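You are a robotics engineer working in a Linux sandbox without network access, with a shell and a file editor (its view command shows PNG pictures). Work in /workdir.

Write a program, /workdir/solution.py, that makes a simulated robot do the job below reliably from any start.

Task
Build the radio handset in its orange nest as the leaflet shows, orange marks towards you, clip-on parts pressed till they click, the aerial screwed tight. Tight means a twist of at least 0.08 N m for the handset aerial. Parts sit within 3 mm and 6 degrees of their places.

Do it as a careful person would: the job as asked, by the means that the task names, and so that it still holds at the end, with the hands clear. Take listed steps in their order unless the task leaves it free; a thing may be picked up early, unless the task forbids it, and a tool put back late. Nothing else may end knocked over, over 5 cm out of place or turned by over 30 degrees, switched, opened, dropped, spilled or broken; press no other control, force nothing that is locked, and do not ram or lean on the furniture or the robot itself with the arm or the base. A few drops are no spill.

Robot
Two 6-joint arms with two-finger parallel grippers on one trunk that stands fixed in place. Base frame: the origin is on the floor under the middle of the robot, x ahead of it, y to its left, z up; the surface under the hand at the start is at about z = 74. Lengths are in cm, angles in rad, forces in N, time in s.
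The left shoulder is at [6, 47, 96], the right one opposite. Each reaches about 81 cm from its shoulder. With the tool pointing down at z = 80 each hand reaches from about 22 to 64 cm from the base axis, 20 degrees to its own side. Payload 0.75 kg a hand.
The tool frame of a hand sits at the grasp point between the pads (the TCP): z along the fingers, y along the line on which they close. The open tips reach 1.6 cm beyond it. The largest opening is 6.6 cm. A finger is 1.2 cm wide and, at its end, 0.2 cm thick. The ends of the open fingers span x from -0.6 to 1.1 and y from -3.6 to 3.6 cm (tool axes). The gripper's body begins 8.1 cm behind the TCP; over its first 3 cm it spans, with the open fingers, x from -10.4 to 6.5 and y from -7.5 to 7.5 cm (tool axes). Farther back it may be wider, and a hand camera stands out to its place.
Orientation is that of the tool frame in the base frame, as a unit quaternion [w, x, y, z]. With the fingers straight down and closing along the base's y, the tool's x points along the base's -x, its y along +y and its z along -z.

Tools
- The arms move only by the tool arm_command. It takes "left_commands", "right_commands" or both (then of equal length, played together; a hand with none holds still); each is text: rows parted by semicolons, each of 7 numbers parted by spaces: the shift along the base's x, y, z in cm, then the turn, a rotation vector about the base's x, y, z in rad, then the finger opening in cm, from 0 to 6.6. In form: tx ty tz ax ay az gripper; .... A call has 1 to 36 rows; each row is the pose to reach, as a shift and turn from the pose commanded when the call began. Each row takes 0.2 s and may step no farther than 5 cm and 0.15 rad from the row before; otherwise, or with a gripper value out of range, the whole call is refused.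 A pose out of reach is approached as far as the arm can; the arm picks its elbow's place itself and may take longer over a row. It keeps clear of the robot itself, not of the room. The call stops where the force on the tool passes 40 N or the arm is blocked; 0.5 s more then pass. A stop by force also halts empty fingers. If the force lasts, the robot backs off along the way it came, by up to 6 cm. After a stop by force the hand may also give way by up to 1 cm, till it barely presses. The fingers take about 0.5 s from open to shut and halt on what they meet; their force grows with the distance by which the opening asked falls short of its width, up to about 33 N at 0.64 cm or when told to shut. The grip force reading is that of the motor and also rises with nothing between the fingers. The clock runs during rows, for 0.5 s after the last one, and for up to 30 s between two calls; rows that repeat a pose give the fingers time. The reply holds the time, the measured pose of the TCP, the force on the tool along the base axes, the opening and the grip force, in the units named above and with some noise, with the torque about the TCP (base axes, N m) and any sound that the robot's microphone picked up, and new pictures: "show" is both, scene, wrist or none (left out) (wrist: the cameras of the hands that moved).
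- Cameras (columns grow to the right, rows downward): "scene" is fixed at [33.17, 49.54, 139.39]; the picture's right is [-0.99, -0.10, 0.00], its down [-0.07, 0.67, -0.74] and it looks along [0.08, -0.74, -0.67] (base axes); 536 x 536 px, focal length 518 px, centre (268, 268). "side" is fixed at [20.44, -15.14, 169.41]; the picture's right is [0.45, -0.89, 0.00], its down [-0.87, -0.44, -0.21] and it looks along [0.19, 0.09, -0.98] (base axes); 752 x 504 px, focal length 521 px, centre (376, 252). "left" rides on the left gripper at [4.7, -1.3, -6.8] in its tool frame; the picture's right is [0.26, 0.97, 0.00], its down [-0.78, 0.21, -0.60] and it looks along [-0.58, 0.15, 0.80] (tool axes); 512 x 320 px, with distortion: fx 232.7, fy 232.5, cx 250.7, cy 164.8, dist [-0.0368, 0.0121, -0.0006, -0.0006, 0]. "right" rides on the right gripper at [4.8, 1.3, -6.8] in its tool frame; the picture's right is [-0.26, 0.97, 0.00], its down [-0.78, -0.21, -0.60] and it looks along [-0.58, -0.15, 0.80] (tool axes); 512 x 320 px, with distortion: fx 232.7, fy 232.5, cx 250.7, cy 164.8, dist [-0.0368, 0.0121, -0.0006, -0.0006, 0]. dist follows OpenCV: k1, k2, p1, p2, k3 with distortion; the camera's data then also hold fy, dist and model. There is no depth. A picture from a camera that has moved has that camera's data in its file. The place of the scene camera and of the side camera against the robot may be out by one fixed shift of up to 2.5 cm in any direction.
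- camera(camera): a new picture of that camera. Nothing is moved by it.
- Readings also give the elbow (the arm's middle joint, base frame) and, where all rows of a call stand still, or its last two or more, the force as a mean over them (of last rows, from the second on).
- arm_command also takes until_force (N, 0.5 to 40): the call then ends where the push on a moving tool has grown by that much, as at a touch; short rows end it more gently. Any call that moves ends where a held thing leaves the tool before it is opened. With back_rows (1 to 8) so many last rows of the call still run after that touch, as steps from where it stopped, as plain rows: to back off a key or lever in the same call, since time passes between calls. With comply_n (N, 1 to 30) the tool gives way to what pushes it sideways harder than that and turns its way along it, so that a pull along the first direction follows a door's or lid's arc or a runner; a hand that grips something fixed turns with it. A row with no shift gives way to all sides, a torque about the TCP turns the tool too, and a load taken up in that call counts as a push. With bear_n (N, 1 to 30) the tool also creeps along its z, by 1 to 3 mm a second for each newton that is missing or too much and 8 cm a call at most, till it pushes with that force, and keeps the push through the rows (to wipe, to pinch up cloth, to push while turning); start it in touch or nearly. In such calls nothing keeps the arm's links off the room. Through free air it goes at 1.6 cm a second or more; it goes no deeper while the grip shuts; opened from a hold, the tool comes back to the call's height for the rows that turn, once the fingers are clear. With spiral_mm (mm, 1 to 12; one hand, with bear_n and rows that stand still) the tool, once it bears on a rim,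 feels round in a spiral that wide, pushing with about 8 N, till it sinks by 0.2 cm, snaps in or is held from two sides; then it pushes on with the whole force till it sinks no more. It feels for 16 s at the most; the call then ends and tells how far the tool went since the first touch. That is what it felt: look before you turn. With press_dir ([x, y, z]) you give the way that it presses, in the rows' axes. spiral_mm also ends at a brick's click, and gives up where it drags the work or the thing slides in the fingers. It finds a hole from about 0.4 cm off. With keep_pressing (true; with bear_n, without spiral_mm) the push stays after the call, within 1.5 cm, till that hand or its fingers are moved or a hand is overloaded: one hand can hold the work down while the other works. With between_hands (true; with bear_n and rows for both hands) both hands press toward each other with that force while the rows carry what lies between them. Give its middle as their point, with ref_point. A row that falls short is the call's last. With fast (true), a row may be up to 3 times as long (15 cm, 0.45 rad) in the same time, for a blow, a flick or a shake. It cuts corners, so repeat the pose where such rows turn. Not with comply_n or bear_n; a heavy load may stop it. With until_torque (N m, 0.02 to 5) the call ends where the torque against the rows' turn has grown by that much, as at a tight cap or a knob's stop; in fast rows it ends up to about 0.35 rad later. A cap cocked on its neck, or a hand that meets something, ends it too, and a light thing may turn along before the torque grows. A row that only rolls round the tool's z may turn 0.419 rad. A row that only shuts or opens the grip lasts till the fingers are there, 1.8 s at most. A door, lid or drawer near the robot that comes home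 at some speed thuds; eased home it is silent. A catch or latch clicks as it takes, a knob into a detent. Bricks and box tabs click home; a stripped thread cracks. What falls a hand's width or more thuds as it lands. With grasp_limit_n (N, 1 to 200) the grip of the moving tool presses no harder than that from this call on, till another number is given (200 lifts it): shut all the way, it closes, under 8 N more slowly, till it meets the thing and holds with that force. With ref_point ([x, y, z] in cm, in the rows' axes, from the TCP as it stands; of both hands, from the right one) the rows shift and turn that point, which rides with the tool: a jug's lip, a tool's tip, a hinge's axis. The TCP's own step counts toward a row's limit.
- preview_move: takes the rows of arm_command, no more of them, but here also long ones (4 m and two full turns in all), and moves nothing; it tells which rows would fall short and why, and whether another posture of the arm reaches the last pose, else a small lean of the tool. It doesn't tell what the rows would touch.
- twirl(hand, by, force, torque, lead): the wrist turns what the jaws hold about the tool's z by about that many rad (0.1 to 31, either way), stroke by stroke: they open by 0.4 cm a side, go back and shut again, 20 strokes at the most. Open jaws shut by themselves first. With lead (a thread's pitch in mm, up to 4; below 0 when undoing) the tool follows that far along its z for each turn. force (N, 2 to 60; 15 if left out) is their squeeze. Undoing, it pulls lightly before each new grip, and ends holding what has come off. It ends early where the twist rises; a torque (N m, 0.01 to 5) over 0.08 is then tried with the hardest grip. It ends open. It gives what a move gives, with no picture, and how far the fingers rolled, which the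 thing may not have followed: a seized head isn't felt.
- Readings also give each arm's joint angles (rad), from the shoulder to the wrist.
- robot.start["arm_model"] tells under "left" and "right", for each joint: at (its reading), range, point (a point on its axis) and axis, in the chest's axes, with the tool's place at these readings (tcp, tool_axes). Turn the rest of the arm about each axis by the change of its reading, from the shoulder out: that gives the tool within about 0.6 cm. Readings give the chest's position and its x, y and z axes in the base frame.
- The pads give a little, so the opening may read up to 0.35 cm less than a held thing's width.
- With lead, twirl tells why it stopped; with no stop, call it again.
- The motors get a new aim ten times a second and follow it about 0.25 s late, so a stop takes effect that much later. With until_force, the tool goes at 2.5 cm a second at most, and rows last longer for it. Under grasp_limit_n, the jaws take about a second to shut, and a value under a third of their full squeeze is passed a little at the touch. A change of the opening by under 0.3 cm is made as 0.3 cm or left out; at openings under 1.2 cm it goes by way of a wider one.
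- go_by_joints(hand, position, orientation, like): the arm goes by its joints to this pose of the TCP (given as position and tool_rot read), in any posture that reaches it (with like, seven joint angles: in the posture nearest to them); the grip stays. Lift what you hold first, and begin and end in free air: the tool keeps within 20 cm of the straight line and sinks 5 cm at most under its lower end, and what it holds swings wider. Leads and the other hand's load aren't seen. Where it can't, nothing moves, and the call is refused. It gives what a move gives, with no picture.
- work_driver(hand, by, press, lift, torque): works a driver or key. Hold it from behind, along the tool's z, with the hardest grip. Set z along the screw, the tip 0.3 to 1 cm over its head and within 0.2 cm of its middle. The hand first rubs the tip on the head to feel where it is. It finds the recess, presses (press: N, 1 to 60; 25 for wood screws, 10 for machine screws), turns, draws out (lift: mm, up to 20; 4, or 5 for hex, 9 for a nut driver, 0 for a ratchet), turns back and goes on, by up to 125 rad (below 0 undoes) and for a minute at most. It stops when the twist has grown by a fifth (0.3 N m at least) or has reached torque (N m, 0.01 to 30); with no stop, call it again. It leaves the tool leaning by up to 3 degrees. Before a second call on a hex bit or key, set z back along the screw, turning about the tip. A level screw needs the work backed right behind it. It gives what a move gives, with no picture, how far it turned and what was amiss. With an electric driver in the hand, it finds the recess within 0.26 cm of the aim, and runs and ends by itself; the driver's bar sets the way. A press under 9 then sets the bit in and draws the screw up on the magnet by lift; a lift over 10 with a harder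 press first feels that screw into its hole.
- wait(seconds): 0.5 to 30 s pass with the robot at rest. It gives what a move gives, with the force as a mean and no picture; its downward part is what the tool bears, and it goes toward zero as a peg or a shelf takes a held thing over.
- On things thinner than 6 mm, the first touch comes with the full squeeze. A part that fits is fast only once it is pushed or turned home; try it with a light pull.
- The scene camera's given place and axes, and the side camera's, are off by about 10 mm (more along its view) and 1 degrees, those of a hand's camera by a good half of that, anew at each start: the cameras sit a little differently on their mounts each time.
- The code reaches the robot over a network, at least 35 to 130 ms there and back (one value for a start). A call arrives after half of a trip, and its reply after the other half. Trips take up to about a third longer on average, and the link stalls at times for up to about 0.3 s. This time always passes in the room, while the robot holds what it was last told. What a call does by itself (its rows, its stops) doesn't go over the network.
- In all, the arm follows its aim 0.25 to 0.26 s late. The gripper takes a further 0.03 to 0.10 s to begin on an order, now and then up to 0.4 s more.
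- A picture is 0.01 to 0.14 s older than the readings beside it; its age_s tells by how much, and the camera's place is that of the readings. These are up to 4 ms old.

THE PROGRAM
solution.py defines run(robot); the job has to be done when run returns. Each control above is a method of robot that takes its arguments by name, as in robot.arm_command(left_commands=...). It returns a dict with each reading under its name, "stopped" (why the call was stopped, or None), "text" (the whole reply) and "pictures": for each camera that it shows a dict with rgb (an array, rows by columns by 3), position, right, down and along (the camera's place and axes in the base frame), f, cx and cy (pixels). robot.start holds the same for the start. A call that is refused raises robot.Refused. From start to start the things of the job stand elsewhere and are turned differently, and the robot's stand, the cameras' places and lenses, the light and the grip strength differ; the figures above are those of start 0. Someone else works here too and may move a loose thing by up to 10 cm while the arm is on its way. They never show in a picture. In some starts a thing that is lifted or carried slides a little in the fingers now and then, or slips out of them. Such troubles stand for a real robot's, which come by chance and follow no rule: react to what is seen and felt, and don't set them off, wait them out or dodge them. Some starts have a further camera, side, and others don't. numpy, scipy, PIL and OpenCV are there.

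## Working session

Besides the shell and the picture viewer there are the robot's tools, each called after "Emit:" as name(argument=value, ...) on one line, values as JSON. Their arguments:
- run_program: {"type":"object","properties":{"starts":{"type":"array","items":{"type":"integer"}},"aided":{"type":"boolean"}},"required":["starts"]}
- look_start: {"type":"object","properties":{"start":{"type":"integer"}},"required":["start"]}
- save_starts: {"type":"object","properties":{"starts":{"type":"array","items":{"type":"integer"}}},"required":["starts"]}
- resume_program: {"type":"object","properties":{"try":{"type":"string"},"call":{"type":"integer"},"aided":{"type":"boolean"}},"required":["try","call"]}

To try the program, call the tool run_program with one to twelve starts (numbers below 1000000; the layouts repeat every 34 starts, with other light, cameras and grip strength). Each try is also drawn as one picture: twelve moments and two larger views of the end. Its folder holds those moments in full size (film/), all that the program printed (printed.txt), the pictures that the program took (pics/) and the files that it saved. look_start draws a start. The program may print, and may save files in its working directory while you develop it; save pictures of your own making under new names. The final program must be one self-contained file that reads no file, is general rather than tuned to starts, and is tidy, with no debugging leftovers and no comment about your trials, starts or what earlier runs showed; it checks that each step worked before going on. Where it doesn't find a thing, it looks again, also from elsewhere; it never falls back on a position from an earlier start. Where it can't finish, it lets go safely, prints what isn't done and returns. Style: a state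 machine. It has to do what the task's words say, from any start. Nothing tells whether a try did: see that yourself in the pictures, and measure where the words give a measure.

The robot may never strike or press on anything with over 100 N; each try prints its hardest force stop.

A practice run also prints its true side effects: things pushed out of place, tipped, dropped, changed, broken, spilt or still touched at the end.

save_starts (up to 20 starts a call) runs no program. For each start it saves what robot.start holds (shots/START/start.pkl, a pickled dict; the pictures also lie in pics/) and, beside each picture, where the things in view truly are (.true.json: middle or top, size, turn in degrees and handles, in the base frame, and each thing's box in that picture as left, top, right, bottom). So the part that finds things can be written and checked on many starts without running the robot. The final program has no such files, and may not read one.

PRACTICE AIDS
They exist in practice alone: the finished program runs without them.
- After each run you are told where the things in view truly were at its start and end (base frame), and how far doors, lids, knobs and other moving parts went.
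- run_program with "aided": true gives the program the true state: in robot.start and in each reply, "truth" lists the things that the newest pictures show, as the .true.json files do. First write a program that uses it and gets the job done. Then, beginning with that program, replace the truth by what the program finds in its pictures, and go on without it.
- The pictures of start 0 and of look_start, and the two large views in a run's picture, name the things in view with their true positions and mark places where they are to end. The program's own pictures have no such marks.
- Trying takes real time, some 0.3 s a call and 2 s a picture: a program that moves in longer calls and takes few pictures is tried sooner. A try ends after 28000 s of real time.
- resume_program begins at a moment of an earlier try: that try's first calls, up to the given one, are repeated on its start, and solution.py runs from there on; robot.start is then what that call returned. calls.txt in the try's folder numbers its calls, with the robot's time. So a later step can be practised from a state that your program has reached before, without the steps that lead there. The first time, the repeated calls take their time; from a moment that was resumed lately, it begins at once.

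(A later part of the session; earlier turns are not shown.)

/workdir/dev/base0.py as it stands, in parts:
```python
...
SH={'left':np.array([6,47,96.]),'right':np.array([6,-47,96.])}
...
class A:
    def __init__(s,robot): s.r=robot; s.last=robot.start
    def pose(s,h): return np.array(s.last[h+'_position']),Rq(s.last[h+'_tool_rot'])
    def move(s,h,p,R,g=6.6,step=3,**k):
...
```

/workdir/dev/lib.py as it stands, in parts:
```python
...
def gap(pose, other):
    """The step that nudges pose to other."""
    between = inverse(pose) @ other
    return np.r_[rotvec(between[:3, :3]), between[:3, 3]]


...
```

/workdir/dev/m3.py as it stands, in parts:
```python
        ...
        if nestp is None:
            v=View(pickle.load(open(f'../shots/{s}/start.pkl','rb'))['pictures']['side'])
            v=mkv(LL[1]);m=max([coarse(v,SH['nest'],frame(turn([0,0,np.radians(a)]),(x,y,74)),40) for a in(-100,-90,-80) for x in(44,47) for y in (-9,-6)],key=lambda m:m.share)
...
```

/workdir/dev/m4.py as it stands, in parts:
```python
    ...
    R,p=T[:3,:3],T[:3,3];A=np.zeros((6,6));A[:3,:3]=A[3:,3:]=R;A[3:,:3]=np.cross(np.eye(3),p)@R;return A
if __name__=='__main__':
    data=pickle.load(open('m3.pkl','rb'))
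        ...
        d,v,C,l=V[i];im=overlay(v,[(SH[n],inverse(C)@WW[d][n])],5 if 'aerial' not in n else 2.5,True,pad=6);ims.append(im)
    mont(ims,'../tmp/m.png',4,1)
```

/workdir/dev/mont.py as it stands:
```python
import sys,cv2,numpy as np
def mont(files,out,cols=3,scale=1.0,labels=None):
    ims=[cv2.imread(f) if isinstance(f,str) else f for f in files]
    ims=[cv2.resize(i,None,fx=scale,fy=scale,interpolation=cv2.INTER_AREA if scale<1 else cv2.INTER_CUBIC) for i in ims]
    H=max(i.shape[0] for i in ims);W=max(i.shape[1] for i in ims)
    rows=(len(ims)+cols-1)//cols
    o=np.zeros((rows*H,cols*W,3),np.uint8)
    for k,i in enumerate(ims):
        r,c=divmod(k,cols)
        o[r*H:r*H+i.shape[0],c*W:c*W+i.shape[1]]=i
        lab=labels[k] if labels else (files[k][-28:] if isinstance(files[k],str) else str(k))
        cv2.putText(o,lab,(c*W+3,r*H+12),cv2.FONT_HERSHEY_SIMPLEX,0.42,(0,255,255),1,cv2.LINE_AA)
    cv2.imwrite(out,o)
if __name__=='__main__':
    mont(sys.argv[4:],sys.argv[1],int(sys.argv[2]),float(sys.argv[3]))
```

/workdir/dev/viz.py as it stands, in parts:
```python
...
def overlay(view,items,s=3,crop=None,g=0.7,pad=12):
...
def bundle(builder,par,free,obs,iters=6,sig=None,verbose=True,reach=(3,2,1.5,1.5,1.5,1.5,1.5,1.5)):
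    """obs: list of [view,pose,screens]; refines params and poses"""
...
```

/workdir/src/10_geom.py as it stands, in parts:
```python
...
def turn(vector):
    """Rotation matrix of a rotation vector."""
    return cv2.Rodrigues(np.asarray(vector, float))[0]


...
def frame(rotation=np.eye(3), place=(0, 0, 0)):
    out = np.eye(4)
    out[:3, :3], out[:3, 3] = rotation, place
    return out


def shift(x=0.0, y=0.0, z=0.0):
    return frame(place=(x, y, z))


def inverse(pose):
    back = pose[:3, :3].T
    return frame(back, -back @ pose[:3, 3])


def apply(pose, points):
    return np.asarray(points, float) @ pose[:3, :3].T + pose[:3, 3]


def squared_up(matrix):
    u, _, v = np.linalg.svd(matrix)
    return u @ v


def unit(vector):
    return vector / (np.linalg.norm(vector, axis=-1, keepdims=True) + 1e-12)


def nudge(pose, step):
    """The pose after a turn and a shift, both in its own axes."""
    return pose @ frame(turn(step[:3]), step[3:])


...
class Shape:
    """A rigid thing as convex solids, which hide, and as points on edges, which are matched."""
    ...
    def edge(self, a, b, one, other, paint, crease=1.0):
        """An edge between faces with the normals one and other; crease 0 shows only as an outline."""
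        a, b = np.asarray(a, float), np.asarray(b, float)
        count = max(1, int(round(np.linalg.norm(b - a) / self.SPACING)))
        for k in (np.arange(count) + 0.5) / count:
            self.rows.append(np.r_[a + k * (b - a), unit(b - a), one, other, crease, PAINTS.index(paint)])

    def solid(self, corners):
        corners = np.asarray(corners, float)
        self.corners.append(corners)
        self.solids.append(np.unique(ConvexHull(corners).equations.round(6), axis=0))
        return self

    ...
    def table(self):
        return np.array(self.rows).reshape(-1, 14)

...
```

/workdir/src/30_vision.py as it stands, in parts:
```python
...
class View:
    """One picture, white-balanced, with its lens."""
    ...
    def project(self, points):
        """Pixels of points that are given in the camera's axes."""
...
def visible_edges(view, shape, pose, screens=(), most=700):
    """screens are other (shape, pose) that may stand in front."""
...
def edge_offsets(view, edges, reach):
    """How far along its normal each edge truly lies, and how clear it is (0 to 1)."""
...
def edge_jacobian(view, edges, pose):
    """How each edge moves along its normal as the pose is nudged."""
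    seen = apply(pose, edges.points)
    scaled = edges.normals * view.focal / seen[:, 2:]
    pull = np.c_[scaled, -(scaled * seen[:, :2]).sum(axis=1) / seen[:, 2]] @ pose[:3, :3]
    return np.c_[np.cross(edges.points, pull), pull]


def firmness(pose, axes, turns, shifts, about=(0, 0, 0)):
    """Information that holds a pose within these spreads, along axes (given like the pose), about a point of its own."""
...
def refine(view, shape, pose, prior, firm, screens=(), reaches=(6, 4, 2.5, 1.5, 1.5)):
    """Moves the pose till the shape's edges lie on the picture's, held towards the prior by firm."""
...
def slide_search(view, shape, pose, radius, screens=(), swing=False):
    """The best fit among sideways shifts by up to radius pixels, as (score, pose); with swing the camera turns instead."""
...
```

View /workdir/tmp/m.png

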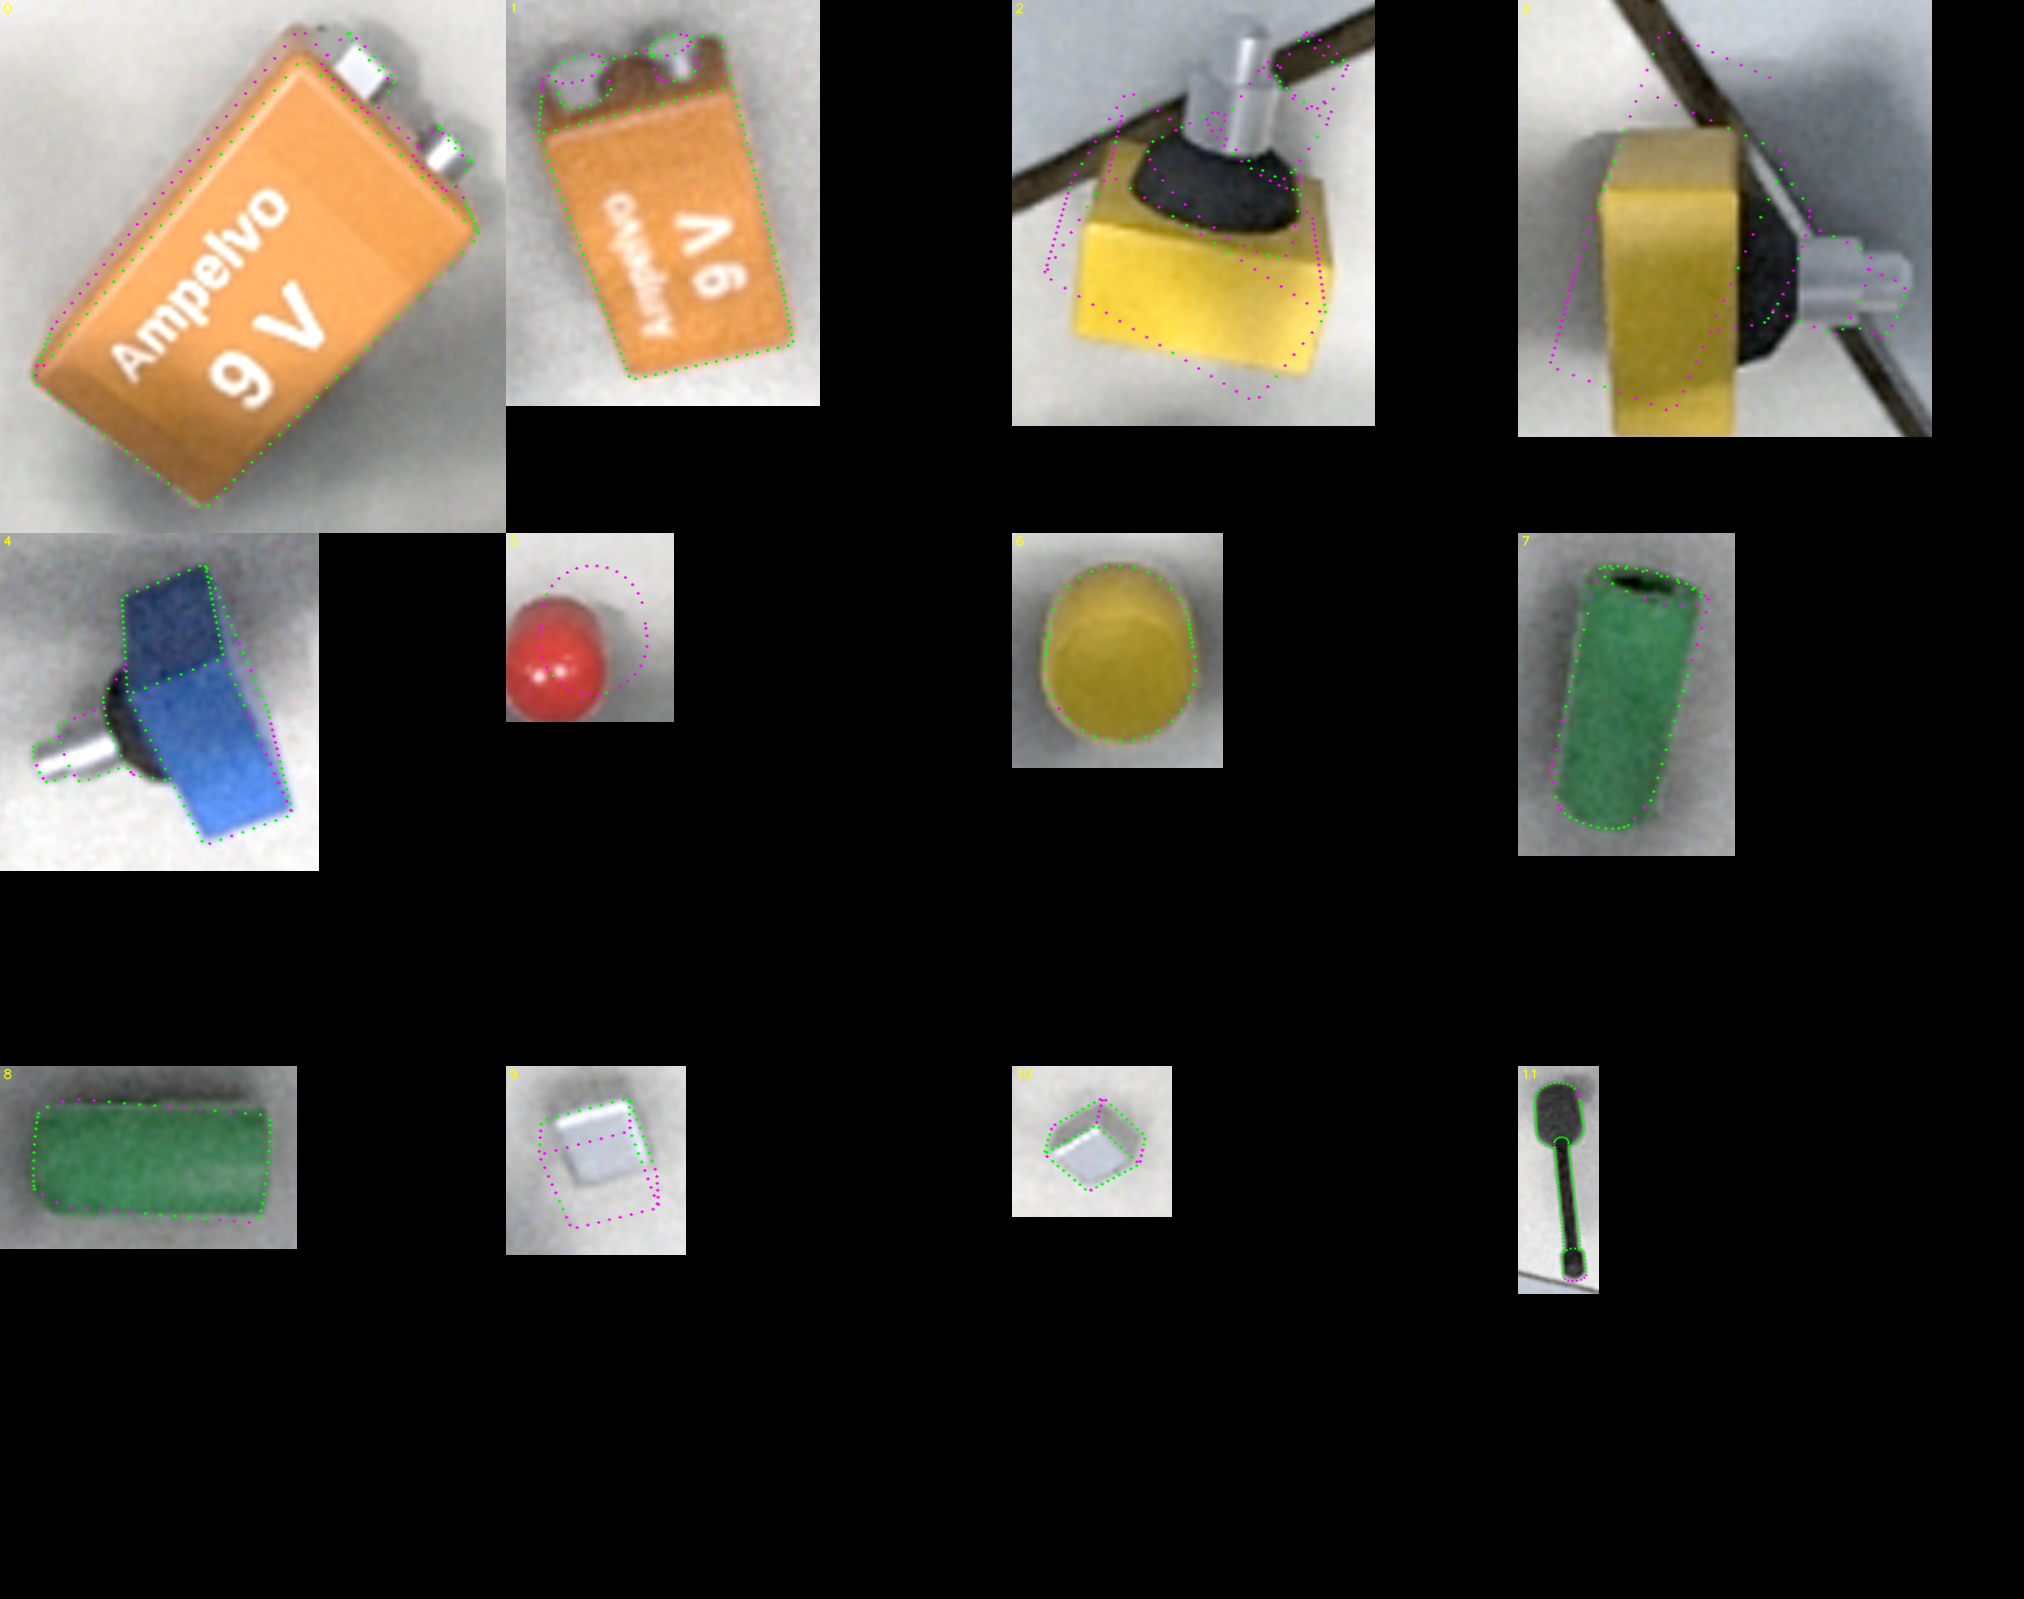

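```bash
cd /workdir/dev; export OPENBLAS_NUM_THREADS=1
cat > k1.py <<'E'
from viz import *
from scipy.optimize import least_squares
import base0 as b
P,WW,V,sh=pickle.load(open('m4.pkl','rb'))
def fk(h,q):
    s=-1 if h=='left' else 1
    T=shift(*b.SH[h])@frame(turn([0,0,s*q[0]]))@frame(turn([0,q[1],0]))@shift(5.955,0,30)@frame(turn([0,q[2],0]))@frame(turn([0,0,s*q[3]]))@shift(0,0,30)@frame(turn([0,q[4],0]))@frame(turn([0,0,s*q[5]]))@shift(0,0,19.97)
    return T
for d,h in((0,'left'),(0,'right'),(1,'right')):
    S=[(C,l) for (dd,C,l),s in zip(V,sh) if dd==d and l[1]==h and s>0.58 and not(l[0] in('yellow thumb cap','yellow stick unit','red lamp lens'))]
    Q=[np.array(l[3][h+'_joint angles'])[[0,1,3,4,5,6]] for C,l in S]
    M=[inverse(fk(h,q))@View(l[2]).told for q,(C,l) in zip(Q,S)]
    print(h,len(S),'mount',np.mean([m[:3,3] for m in M],0),np.std([m[:3,3] for m in M],0));print(np.mean([m[:3,:3] for m in M],0).T)
    M0=frame(squared_up(np.mean([m[:3,:3] for m in M],0)),np.mean([m[:3,3] for m in M],0))
    def res(x):
        r=[]
        for q,(C,l),m in zip(Q,S,M):
            T=nudge(fk(h,q+x[:6])@m,x[6:12]);g=gap(T@shift(0,0,10),C@shift(0,0,10));r.append(np.r_[np.degrees(g[:3]),g[3:]*5])
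        return np.r_[np.concatenate(r),x[:6]/.03*.2,x[6:9]/.01*.2,x[9:12]/.4*.2]
    o=least_squares(res,np.zeros(12),loss='soft_l1',f_scale=.3);print(np.degrees(o.x[:9]),o.x[9:])
    for q,r in zip(Q,o.fun[:-12].reshape(-1,6)): print(q.round(2),r[:3].round(2),(r[3:]*2).round(1))
E
python3 k1.py
```

```text
left 15 mount [ 4.77  -1.233 -6.777] [0.092 0.08  0.037]
[[ 0.257  0.967  0.   ]
 [-0.775  0.206 -0.597]
 [-0.577  0.153  0.802]]
[-0.504  0.604 -0.855  0.45   1.033 -0.788  0.345 -0.579 -0.253] [ 0.103 -0.382 -0.534]
[0.74 0.5  1.78 0.   0.84 0.74] [-0.41  0.45  0.17] [ 1.2 -0.3  1.2]
[0.74 0.46 1.84 0.   0.82 2.15] [-0.14 -2.58 -1.03] [1.9 1.2 2.7]
[ 0.77  0.46  1.84  0.    0.82 -2.73] [-0.77 -0.34 -0.23] [-2.1 -0.3  0.3]
[0.56 0.89 1.19 0.3  1.59 0.49] [-0.13  0.5  -0.  ] [-0.7  0.3 -0.6]
[ 0.52  0.52  1.59 -0.    1.01  0.52] [0.16 0.2  0.17] [-0.6 -0.1 -0.1]
[ 0.52  0.56  1.55 -0.    1.02  1.92] [0.15 0.15 0.12] [ 0.1 -0.   0.2]
[ 0.51  0.52  1.59 -0.    1.01 -0.89] [0.12 0.   0.02] [-0.6 -0.   0.3]
[ 0.51  0.56  1.54  0.    1.03 -2.98] [-0.18 -0.01  0.03] [ 0.2  0.  -0.1]
[0.18 0.55 1.74 0.75 0.98 1.12] [ 0.33 -0.11 -0.21] [ 0.6 -0.7 -0.5]
[ 0.72  1.01  0.86 -0.37  1.74 -0.66] [ 0.15 -0.04  0.32] [ 1.6  0.6 -0.2]
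[0.7  0.81 1.05 0.   1.27 0.7 ] [0.14 0.02 0.17] [-0.6  0.2  0.1]
[0.7  0.83 0.99 0.   1.31 2.1 ] [-0.1   0.06  0.1 ] [-1.1 -0.5 -0.3]
[ 0.69  0.81  1.04  0.    1.29 -0.71] [ 0.03 -0.11  0.03] [0.5 0.6 0.5]
[ 0.7   0.84  1.    0.    1.3  -2.8 ] [-0.06 -0.05 -0.08] [ 0.2 -1.2 -0.4]
[0.43 0.67 1.45 0.72 0.97 1.43] [ 0.25 -0.14 -0.45] [-0.1  0.3 -1. ]
right 7 mount [ 4.726  1.264 -6.798] [0.06  0.028 0.036]
[[-0.257  0.966 -0.   ]
 [-0.775 -0.206 -0.598]
 [-0.578 -0.153  0.802]]
[ 0.589 -0.918  1.186 -0.732 -1.643  1.641 -0.262  0.069  0.258] [-0.153 -0.278 -0.938]
[0.91 0.77 1.17 0.   1.18 0.92] [ 0.43  0.32 -0.  ] [-2.3  1.2  0.3]
[ 0.91  0.74  1.19  0.    1.18 -0.49] [0.24 0.02 0.22] [ 0.8  1.5 -0.5]
[ 0.91  0.76  1.17  0.    1.19 -1.9 ] [-0.56 -0.12 -0.16] [-0.5 -0.5 -1.2]
[1.11 0.64 1.39 0.   1.1  2.51] [-0.55  0.55  0.14] [-1.3 -3.   0.3]
[ 1.11  0.63  1.41  0.    1.09 -1.7 ] [ 0.06 -0.71  0.22] [ 1.  -0.7  2.4]
[0.87 1.04 0.79 0.45 1.7  0.84] [-1.7   0.04 -0.2 ] [ 1.8 -0.3  0.4]
[ 0.51  0.67  1.47 -0.    1.    0.51] [ 1.15 -0.17 -0.15] [-0.1  2.7 -2.3]
right 8 mount [ 4.924  1.316 -6.689] [0.019 0.022 0.022]
[[-0.259  0.966 -0.001]
 [-0.774 -0.208 -0.598]
 [-0.577 -0.154  0.802]]
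[-0.957  0.528 -0.246  2.475  0.114  0.963 -0.347 -0.19   0.046] [-0.282  1.196 -1.058]
[0.74 0.14 2.38 0.   0.6  0.74] [ 0.31 -0.13 -0.1 ] [ 0.1 -0.  -2.5]
[ 0.53  0.15  2.4   0.01  0.59 -0.98] [-0.46  0.56  0.32] [-0.3 -0.8 -1.6]
[0.72 0.29 2.15 0.   0.69 2.22] [ 0.04 -0.09 -0.55] [-0.2  0.6 -2.7]
[ 0.35  0.6   1.58 -0.    0.94  2.76] [0.26 1.68 0.79] [-1.3 -0.8  0.8]
[0.44 0.44 1.84 0.   0.83 1.24] [ 0.55 -0.79 -0.17] [1.7 0.6 0.4]
[ 0.32  0.36  2.01  0.    0.76 -0.38] [-0.47 -0.11 -0.14] [ 0.1 -0.6  0.3]
[ 0.73  0.61  1.34 -0.22  1.18  1.61] [-0.02  0.07  0.15] [-0.   1.3  0.1]
[ 0.38  0.23  1.97  0.12  0.76 -0.5 ] [-0.31 -0.05 -0.  ] [0.5 0.  0.7]
```

```bash
cd /workdir/dev; export OPENBLAS_NUM_THREADS=1
cat > f1.py <<'E'
from viz import *
def fingers(p,w):
    s=Shape()
    for k in(-1,1):
        tip=np.array([(p['x0'],0,1.6),(p['x1'],0,1.6),(p['x1'],p['t'],1.6),(p['x0'],p['t'],1.6)]);root=np.array([(p['X0'],0,-1.4),(p['X1'],0,-1.4),(p['X2'],p['T'],-1.4),(p['X0'],p['T'],-1.4)])
        tip,root=[(a+[0,w/2+p['o'],0])*[1,k,1] for a in(tip,root)]
        c=np.vstack([tip,root]).mean(0);s.solid(np.vstack([tip,root]))
        N=[]
        for i in range(4):
            n=unit(np.cross(tip[i]-root[i],root[(i+1)%4]-root[i]));N.append(n*np.sign(n@(root[i]-c)))
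        for i in range(4):
            s.edge(tip[i],root[i],N[i-1],N[i],'dark',0);s.edge(tip[i],tip[(i+1)%4],N[i],Z,'dark',0)
    return s
def mount(h):
    k=1 if h=='right' else -1
    return frame(squared_up(np.array([[-.258*k,.966,0],[-.775,-.207*k,-.598],[-.577,-.154*k,.802]]).T),(4.8,1.28*k,-6.78))
par=dict(x0=-.4,x1=.3,t=.15,X0=-.9,X1=1.2,X2=1.1,T=1.3,o=0)
if __name__=='__main__':
    obs=[];ims=[]
    for s in range(34):
        st=pickle.load(open(f'../shots/{s}/start.pkl','rb'))
        for h in('left','right'):
            v=View(st['pictures'][h]);q=st[h+'_tool_rot'];Tt=frame(Rotation.from_quat([*q[1:],q[0]]).as_matrix(),st[h+'_position'])
            obs.append([v,None,(),inverse(inverse(Tt)@v.told),None,h])
    for h in('left','right'): print(np.mean([inverse(o[3])[:3,3] for o in obs if o[5]==h],0),np.std([inverse(o[3])[:3,3] for o in obs if o[5]==h],0))
    for rep in range(3):
        sh=fingers(par,6.6);good=[]
        for o in obs:
            o[4]=firmness(o[3],np.eye(3),.008,.5,about=inverse(o[3])[:3,3])
            sc,T=max((slide_search(o[0],sh,shift(0,0,dz)@o[3],24) for dz in(-1,-.5,0,.5,1)),key=lambda x:x[0])
            m=refine(o[0],sh,T,o[3],o[4]);o[1]=m.pose
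            if m.share>.45: good.append(o)
        print(len(good))
        par=bundle(lambda p:fingers(p,6.6),par,['x0','x1','t','X0','X1','X2','T'],good,5)
    D=np.array([gap(inverse(o[3]),inverse(o[1])) for o in good]);print(D.mean(0),D.std(0))
    log,_=pickle.load(open('../runs/007_start21/log.pkl','rb'))
    for l in log:
        v=View(l[2]);h=l[1];w=l[3][h+'_width'];T0=inverse(mount(h));F=firmness(T0,np.eye(3),.008,.5,about=mount(h)[:3,3]);sh=fingers(par,w)
        if w>6.5:
            sc,T=max((slide_search(v,sh,shift(0,0,dz)@T0,24) for dz in(-1,-.5,0,.5,1)),key=lambda x:x[0]);T1=refine(v,sh,T,T0,F).pose
        m=refine(v,sh,T1,T1,firmness(T0,np.eye(3),.0001,.5));print(h,w,round(m.share,2),gap(T1,m.pose)[3:],inverse(T1)[:3,3])
        if w>6.5 or 1.5<w<2.5 or w<.1: ims.append(overlay(v,[(sh,T1)],1.6,(80,70,420,260),.5))
    mont(ims,'../tmp/m.png',3,1)
E
time python3 f1.py
```

```text
[ 4.771 -1.259 -6.821] [0.088 0.081 0.024]
[ 4.778  1.268 -6.841] [0.083 0.038 0.057]
60
x0=-0.284(0.060) x1=0.707(0.060) t=0.129(0.006) X0=-0.802(0.059) X1=1.200(0.300) X2=1.492(0.060) T=0.911(0.017) rms 0.183
68
x0=-0.157(0.057) x1=0.843(0.057) t=0.125(0.006) X0=-0.674(0.056) X1=1.200(0.300) X2=1.628(0.057) T=0.880(0.015) rms 0.162
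68
x0=-0.136(0.057) x1=0.864(0.057) t=0.124(0.006) X0=-0.653(0.056) X1=1.200(0.300) X2=1.646(0.057) T=0.888(0.015) rms 0.159
[ 0.006  0.001 -0.001  0.038  0.04   0.073] [0.012 0.023 0.009 0.365 0.326 0.649]
left 6.6 0.76 [ 0.     0.001 -0.001] [ 5.327 -1.331 -6.943]
left 5.0 0.66 [ 0.025 -0.004 -0.033] [ 5.327 -1.331 -6.943]
left 3.5 0.69 [-0.003  0.034  0.028] [ 5.327 -1.331 -6.943]
left 2.0 0.58 [ 0.1   -0.019 -0.154] [ 5.327 -1.331 -6.943]
left 1.0 0.38 [ 0.282 -0.082 -0.445] [ 5.327 -1.331 -6.943]
left 0.0 0.45 [-0.023  0.075 -0.03 ] [ 5.327 -1.331 -6.943]
right 6.6 0.9 [-0.003 -0.003  0.01 ] [ 5.447  1.312 -8.015]
right 5.0 0.81 [ 0.026 -0.004 -0.038] [ 5.447  1.312 -8.015]
right 3.5 0.65 [ 0.064  0.011 -0.101] [ 5.447  1.312 -8.015]
right 2.0 0.62 [ 0.11   0.017 -0.173] [ 5.447  1.312 -8.015]
right 1.0 0.46 [ 0.161  0.031 -0.274] [ 5.447  1.312 -8.015]
right 0.0 0.65 [-0.053 -0.165 -0.047] [ 5.447  1.312 -8.015]
real	0m57.170s
user	0m55.411s
sys	0m1.295s
```

View /workdir/tmp/m.png

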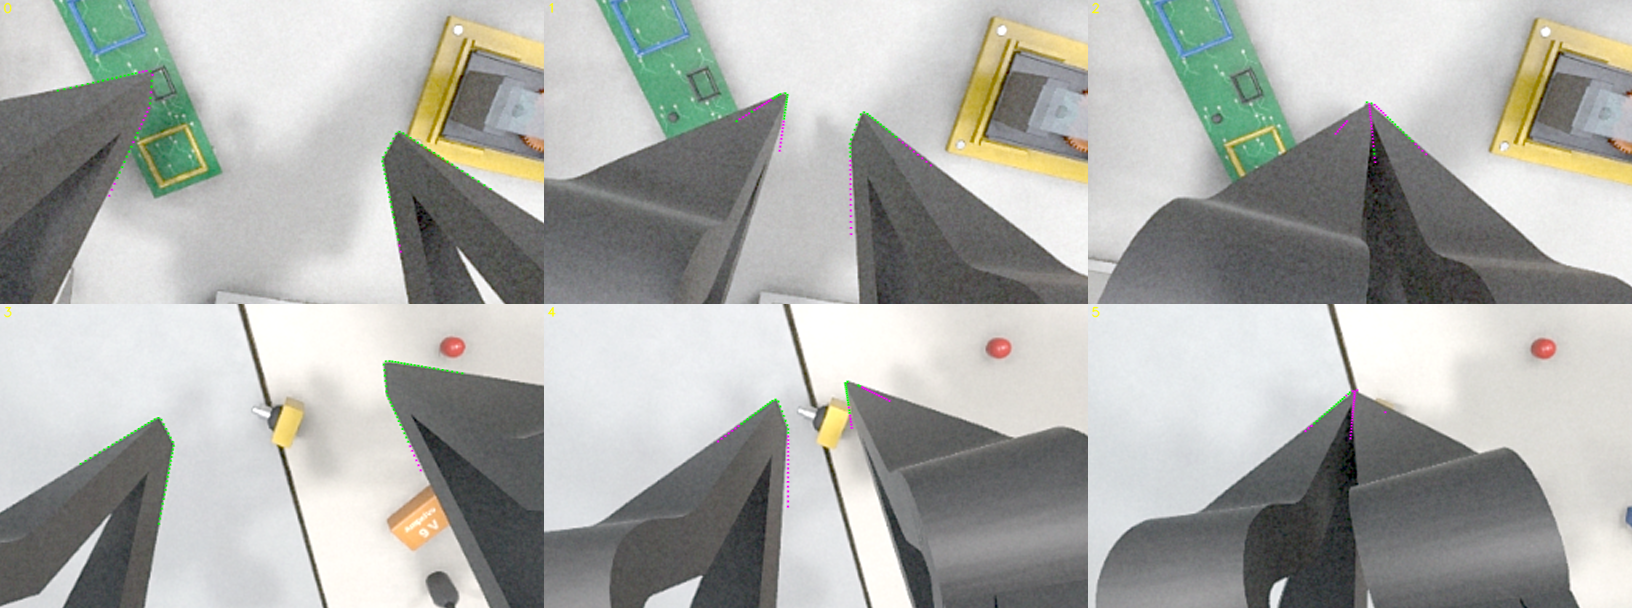

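```bash
cd /workdir/dev; export OPENBLAS_NUM_THREADS=1; cat > f2.py <<'E'
from f1 import *
def fingers(p,w):
    s=Shape()
    for k in(-1,1):
        tip=np.array([(p['x0'],0,1.6),(p['x1'],0,1.6),(p['x1'],p['t'],1.6),(p['x0'],p['t'],1.6)]);root=np.array([(p['X0'],p['O'],-.9),(p['X2'],p['O'],-.9),(p['X2'],p['T'],-.9),(p['X0'],p['T'],-.9)])
        tip,root=[(a+[0,w/2*p['g']+p['o'],0])*[1,k,1] for a in(tip,root)]
        c=np.vstack([tip,root]).mean(0);s.solid(np.vstack([tip,root]))
        N=[]
        for i in range(4):
            n=unit(np.cross(tip[i]-root[i],root[(i+1)%4]-root[i]));N.append(n*np.sign(n@(root[i]-c)))
        for i in range(4):
            s.edge(tip[i],root[i],N[i-1],N[i],'dark',0);s.edge(tip[i],tip[(i+1)%4],N[i],Z,'dark',0)
    return s
par=dict(x0=-.136,x1=.864,t=.124,X0=-.567,X2=1.516,T=.76,o=0,O=.03,g=1)
log,_=pickle.load(open('../runs/007_start21/log.pkl','rb'))
groups=[]
for h in('left','right'): groups.append([[(View(l[2]),l[3][h+'_width']) for l in log if l[1]==h and l[3][h+'_width']>.5],None,inverse(mount(h))])
for s in range(34):
    st=pickle.load(open(f'../shots/{s}/start.pkl','rb'))
    for h in('left','right'):
        v=View(st['pictures'][h]);q=st[h+'_tool_rot'];Tt=frame(Rotation.from_quat([*q[1:],q[0]]).as_matrix(),st[h+'_position'])
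        groups.append([[(v,6.6)],None,inverse(inverse(Tt)@v.told)])
FF=lambda T:firmness(T,inverse(inverse(T))[:3,:3]*0+np.eye(3),.006,[.35,.35,.65],about=inverse(T)[:3,3])
sh=fingers(par,6.6)
for G in groups:
    v=G[0][0][0];sc,T=max((slide_search(v,sh,shift(0,0,dz)@G[2],24) for dz in(-1,-.5,0,.5,1)),key=lambda x:x[0]);G[1]=refine(v,sh,T,G[2],FF(G[2])).pose
free=list(par);n=len(free)
for it,reach in enumerate((4,3,3,2,2,1.5,1.5,1.5,1.5,1.5)):
    H=np.zeros((n+6*len(groups),)*2);g=np.zeros(len(H));cache={};rs=[]
    for i,G in enumerate(groups):
        ix=np.r_[np.arange(n),n+6*i+np.arange(6)]
        for v,w in G[0]:
            if w not in cache:
                sh=fingers(par,w);cache[w]=sh,[(fingers({**par,k:par[k]+1e-5},w).table[:,:3]-sh.table[:,:3])/1e-5 for k in free]
            sh,D=cache[w];e=visible_edges(v,sh,G[1]);off,cl=edge_offsets(v,e,reach);J=edge_jacobian(v,e,G[1])
            A=np.c_[np.array([(t[e.index]*J[:,3:]).sum(1) for t in D]).T,J];ww=cl/(1+(off/(.5*reach))**2)**2/.25
            H[np.ix_(ix,ix)]+=A.T@(A*ww[:,None]);g[ix]+=A.T@(ww*off);rs.append(np.sqrt((ww*off**2).sum()/ww.sum()))
        F=FF(G[2]);H[np.ix_(ix[n:],ix[n:])]+=F;g[ix[n:]]+=F@gap(G[1],G[2])
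    H[:n,:n]+=np.eye(n)*10;d=np.linalg.solve(H,g)
    for j,k in enumerate(free): par[k]+=d[j]
    for i,G in enumerate(groups): G[1]=nudge(G[1],d[n+6*i:][:6])
print({k:round(float(v),3) for k,v in par.items()},np.round(rs[:10],2),np.mean(rs))
D=np.array([gap(inverse(o[2]),inverse(o[1])) for o in groups]);print(D.mean(0),D.std(0),[inverse(G[1])[:3,3] for G in groups[:2]])
# carve
g3=np.stack(np.meshgrid(np.arange(-3,4,.1),np.arange(0,3.5,.1),np.arange(-5,1.7,.1),indexing='ij'),-1);keep=np.ones(g3.shape[:3],bool);seen=np.zeros(g3.shape[:3])
ims=[]
for G in groups[:2]:
    for v,w in G[0][::2]:
        im=overlay(v,[(fingers(par,w),G[1])],1,None,.5)
        for k in(-1,1):
            a=np.arange(12)*np.pi/6
            for pts in ([(par['x0'],0,1.6),(par['x1'],0,1.6),(par['x1'],.15,1.6),(par['x0'],.15,1.6),(-1.3,0,-5),(-1.3,2,-5),(2.3,0,-3.5),(2.3,1.5,-3.5)],[(1.65+1.1*np.cos(t),y,-3.1+1.1*np.sin(t)) for t in a for y in(.1,2.2)]+[(x,y,-5) for x in(-1,2.2) for y in(.1,2.3)]):
                uv=v.project(apply(G[1],(np.array(pts)+[0,w/2,0])*[1,k,1]));cv2.polylines(im,[cv2.convexHull(np.round(uv).astype('i4'))],True,(0,255,255))
        ims.append(im)
mont(ims,'../tmp/m.png',3,.9)
E
time python3 f2.py
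```

```text
{'x0': -0.154, 'x1': 0.833, 't': 0.162, 'X0': -1.019, 'X2': 1.343, 'T': 1.245, 'o': 0.001, 'O': 0.232, 'g': 0.995} [0.12 0.16 0.17 0.15 0.14 0.08 0.08 0.11 0.17 0.14] 0.11836035787726211
[ 0.     0.    -0.001  0.036 -0.023  0.122] [0.005 0.004 0.006 0.302 0.392 0.694] [array([ 5.35 , -1.319, -6.918]), array([ 5.431,  1.44 , -7.95 ])]
real	0m27.284s
user	0m25.820s
sys	0m1.175s
```

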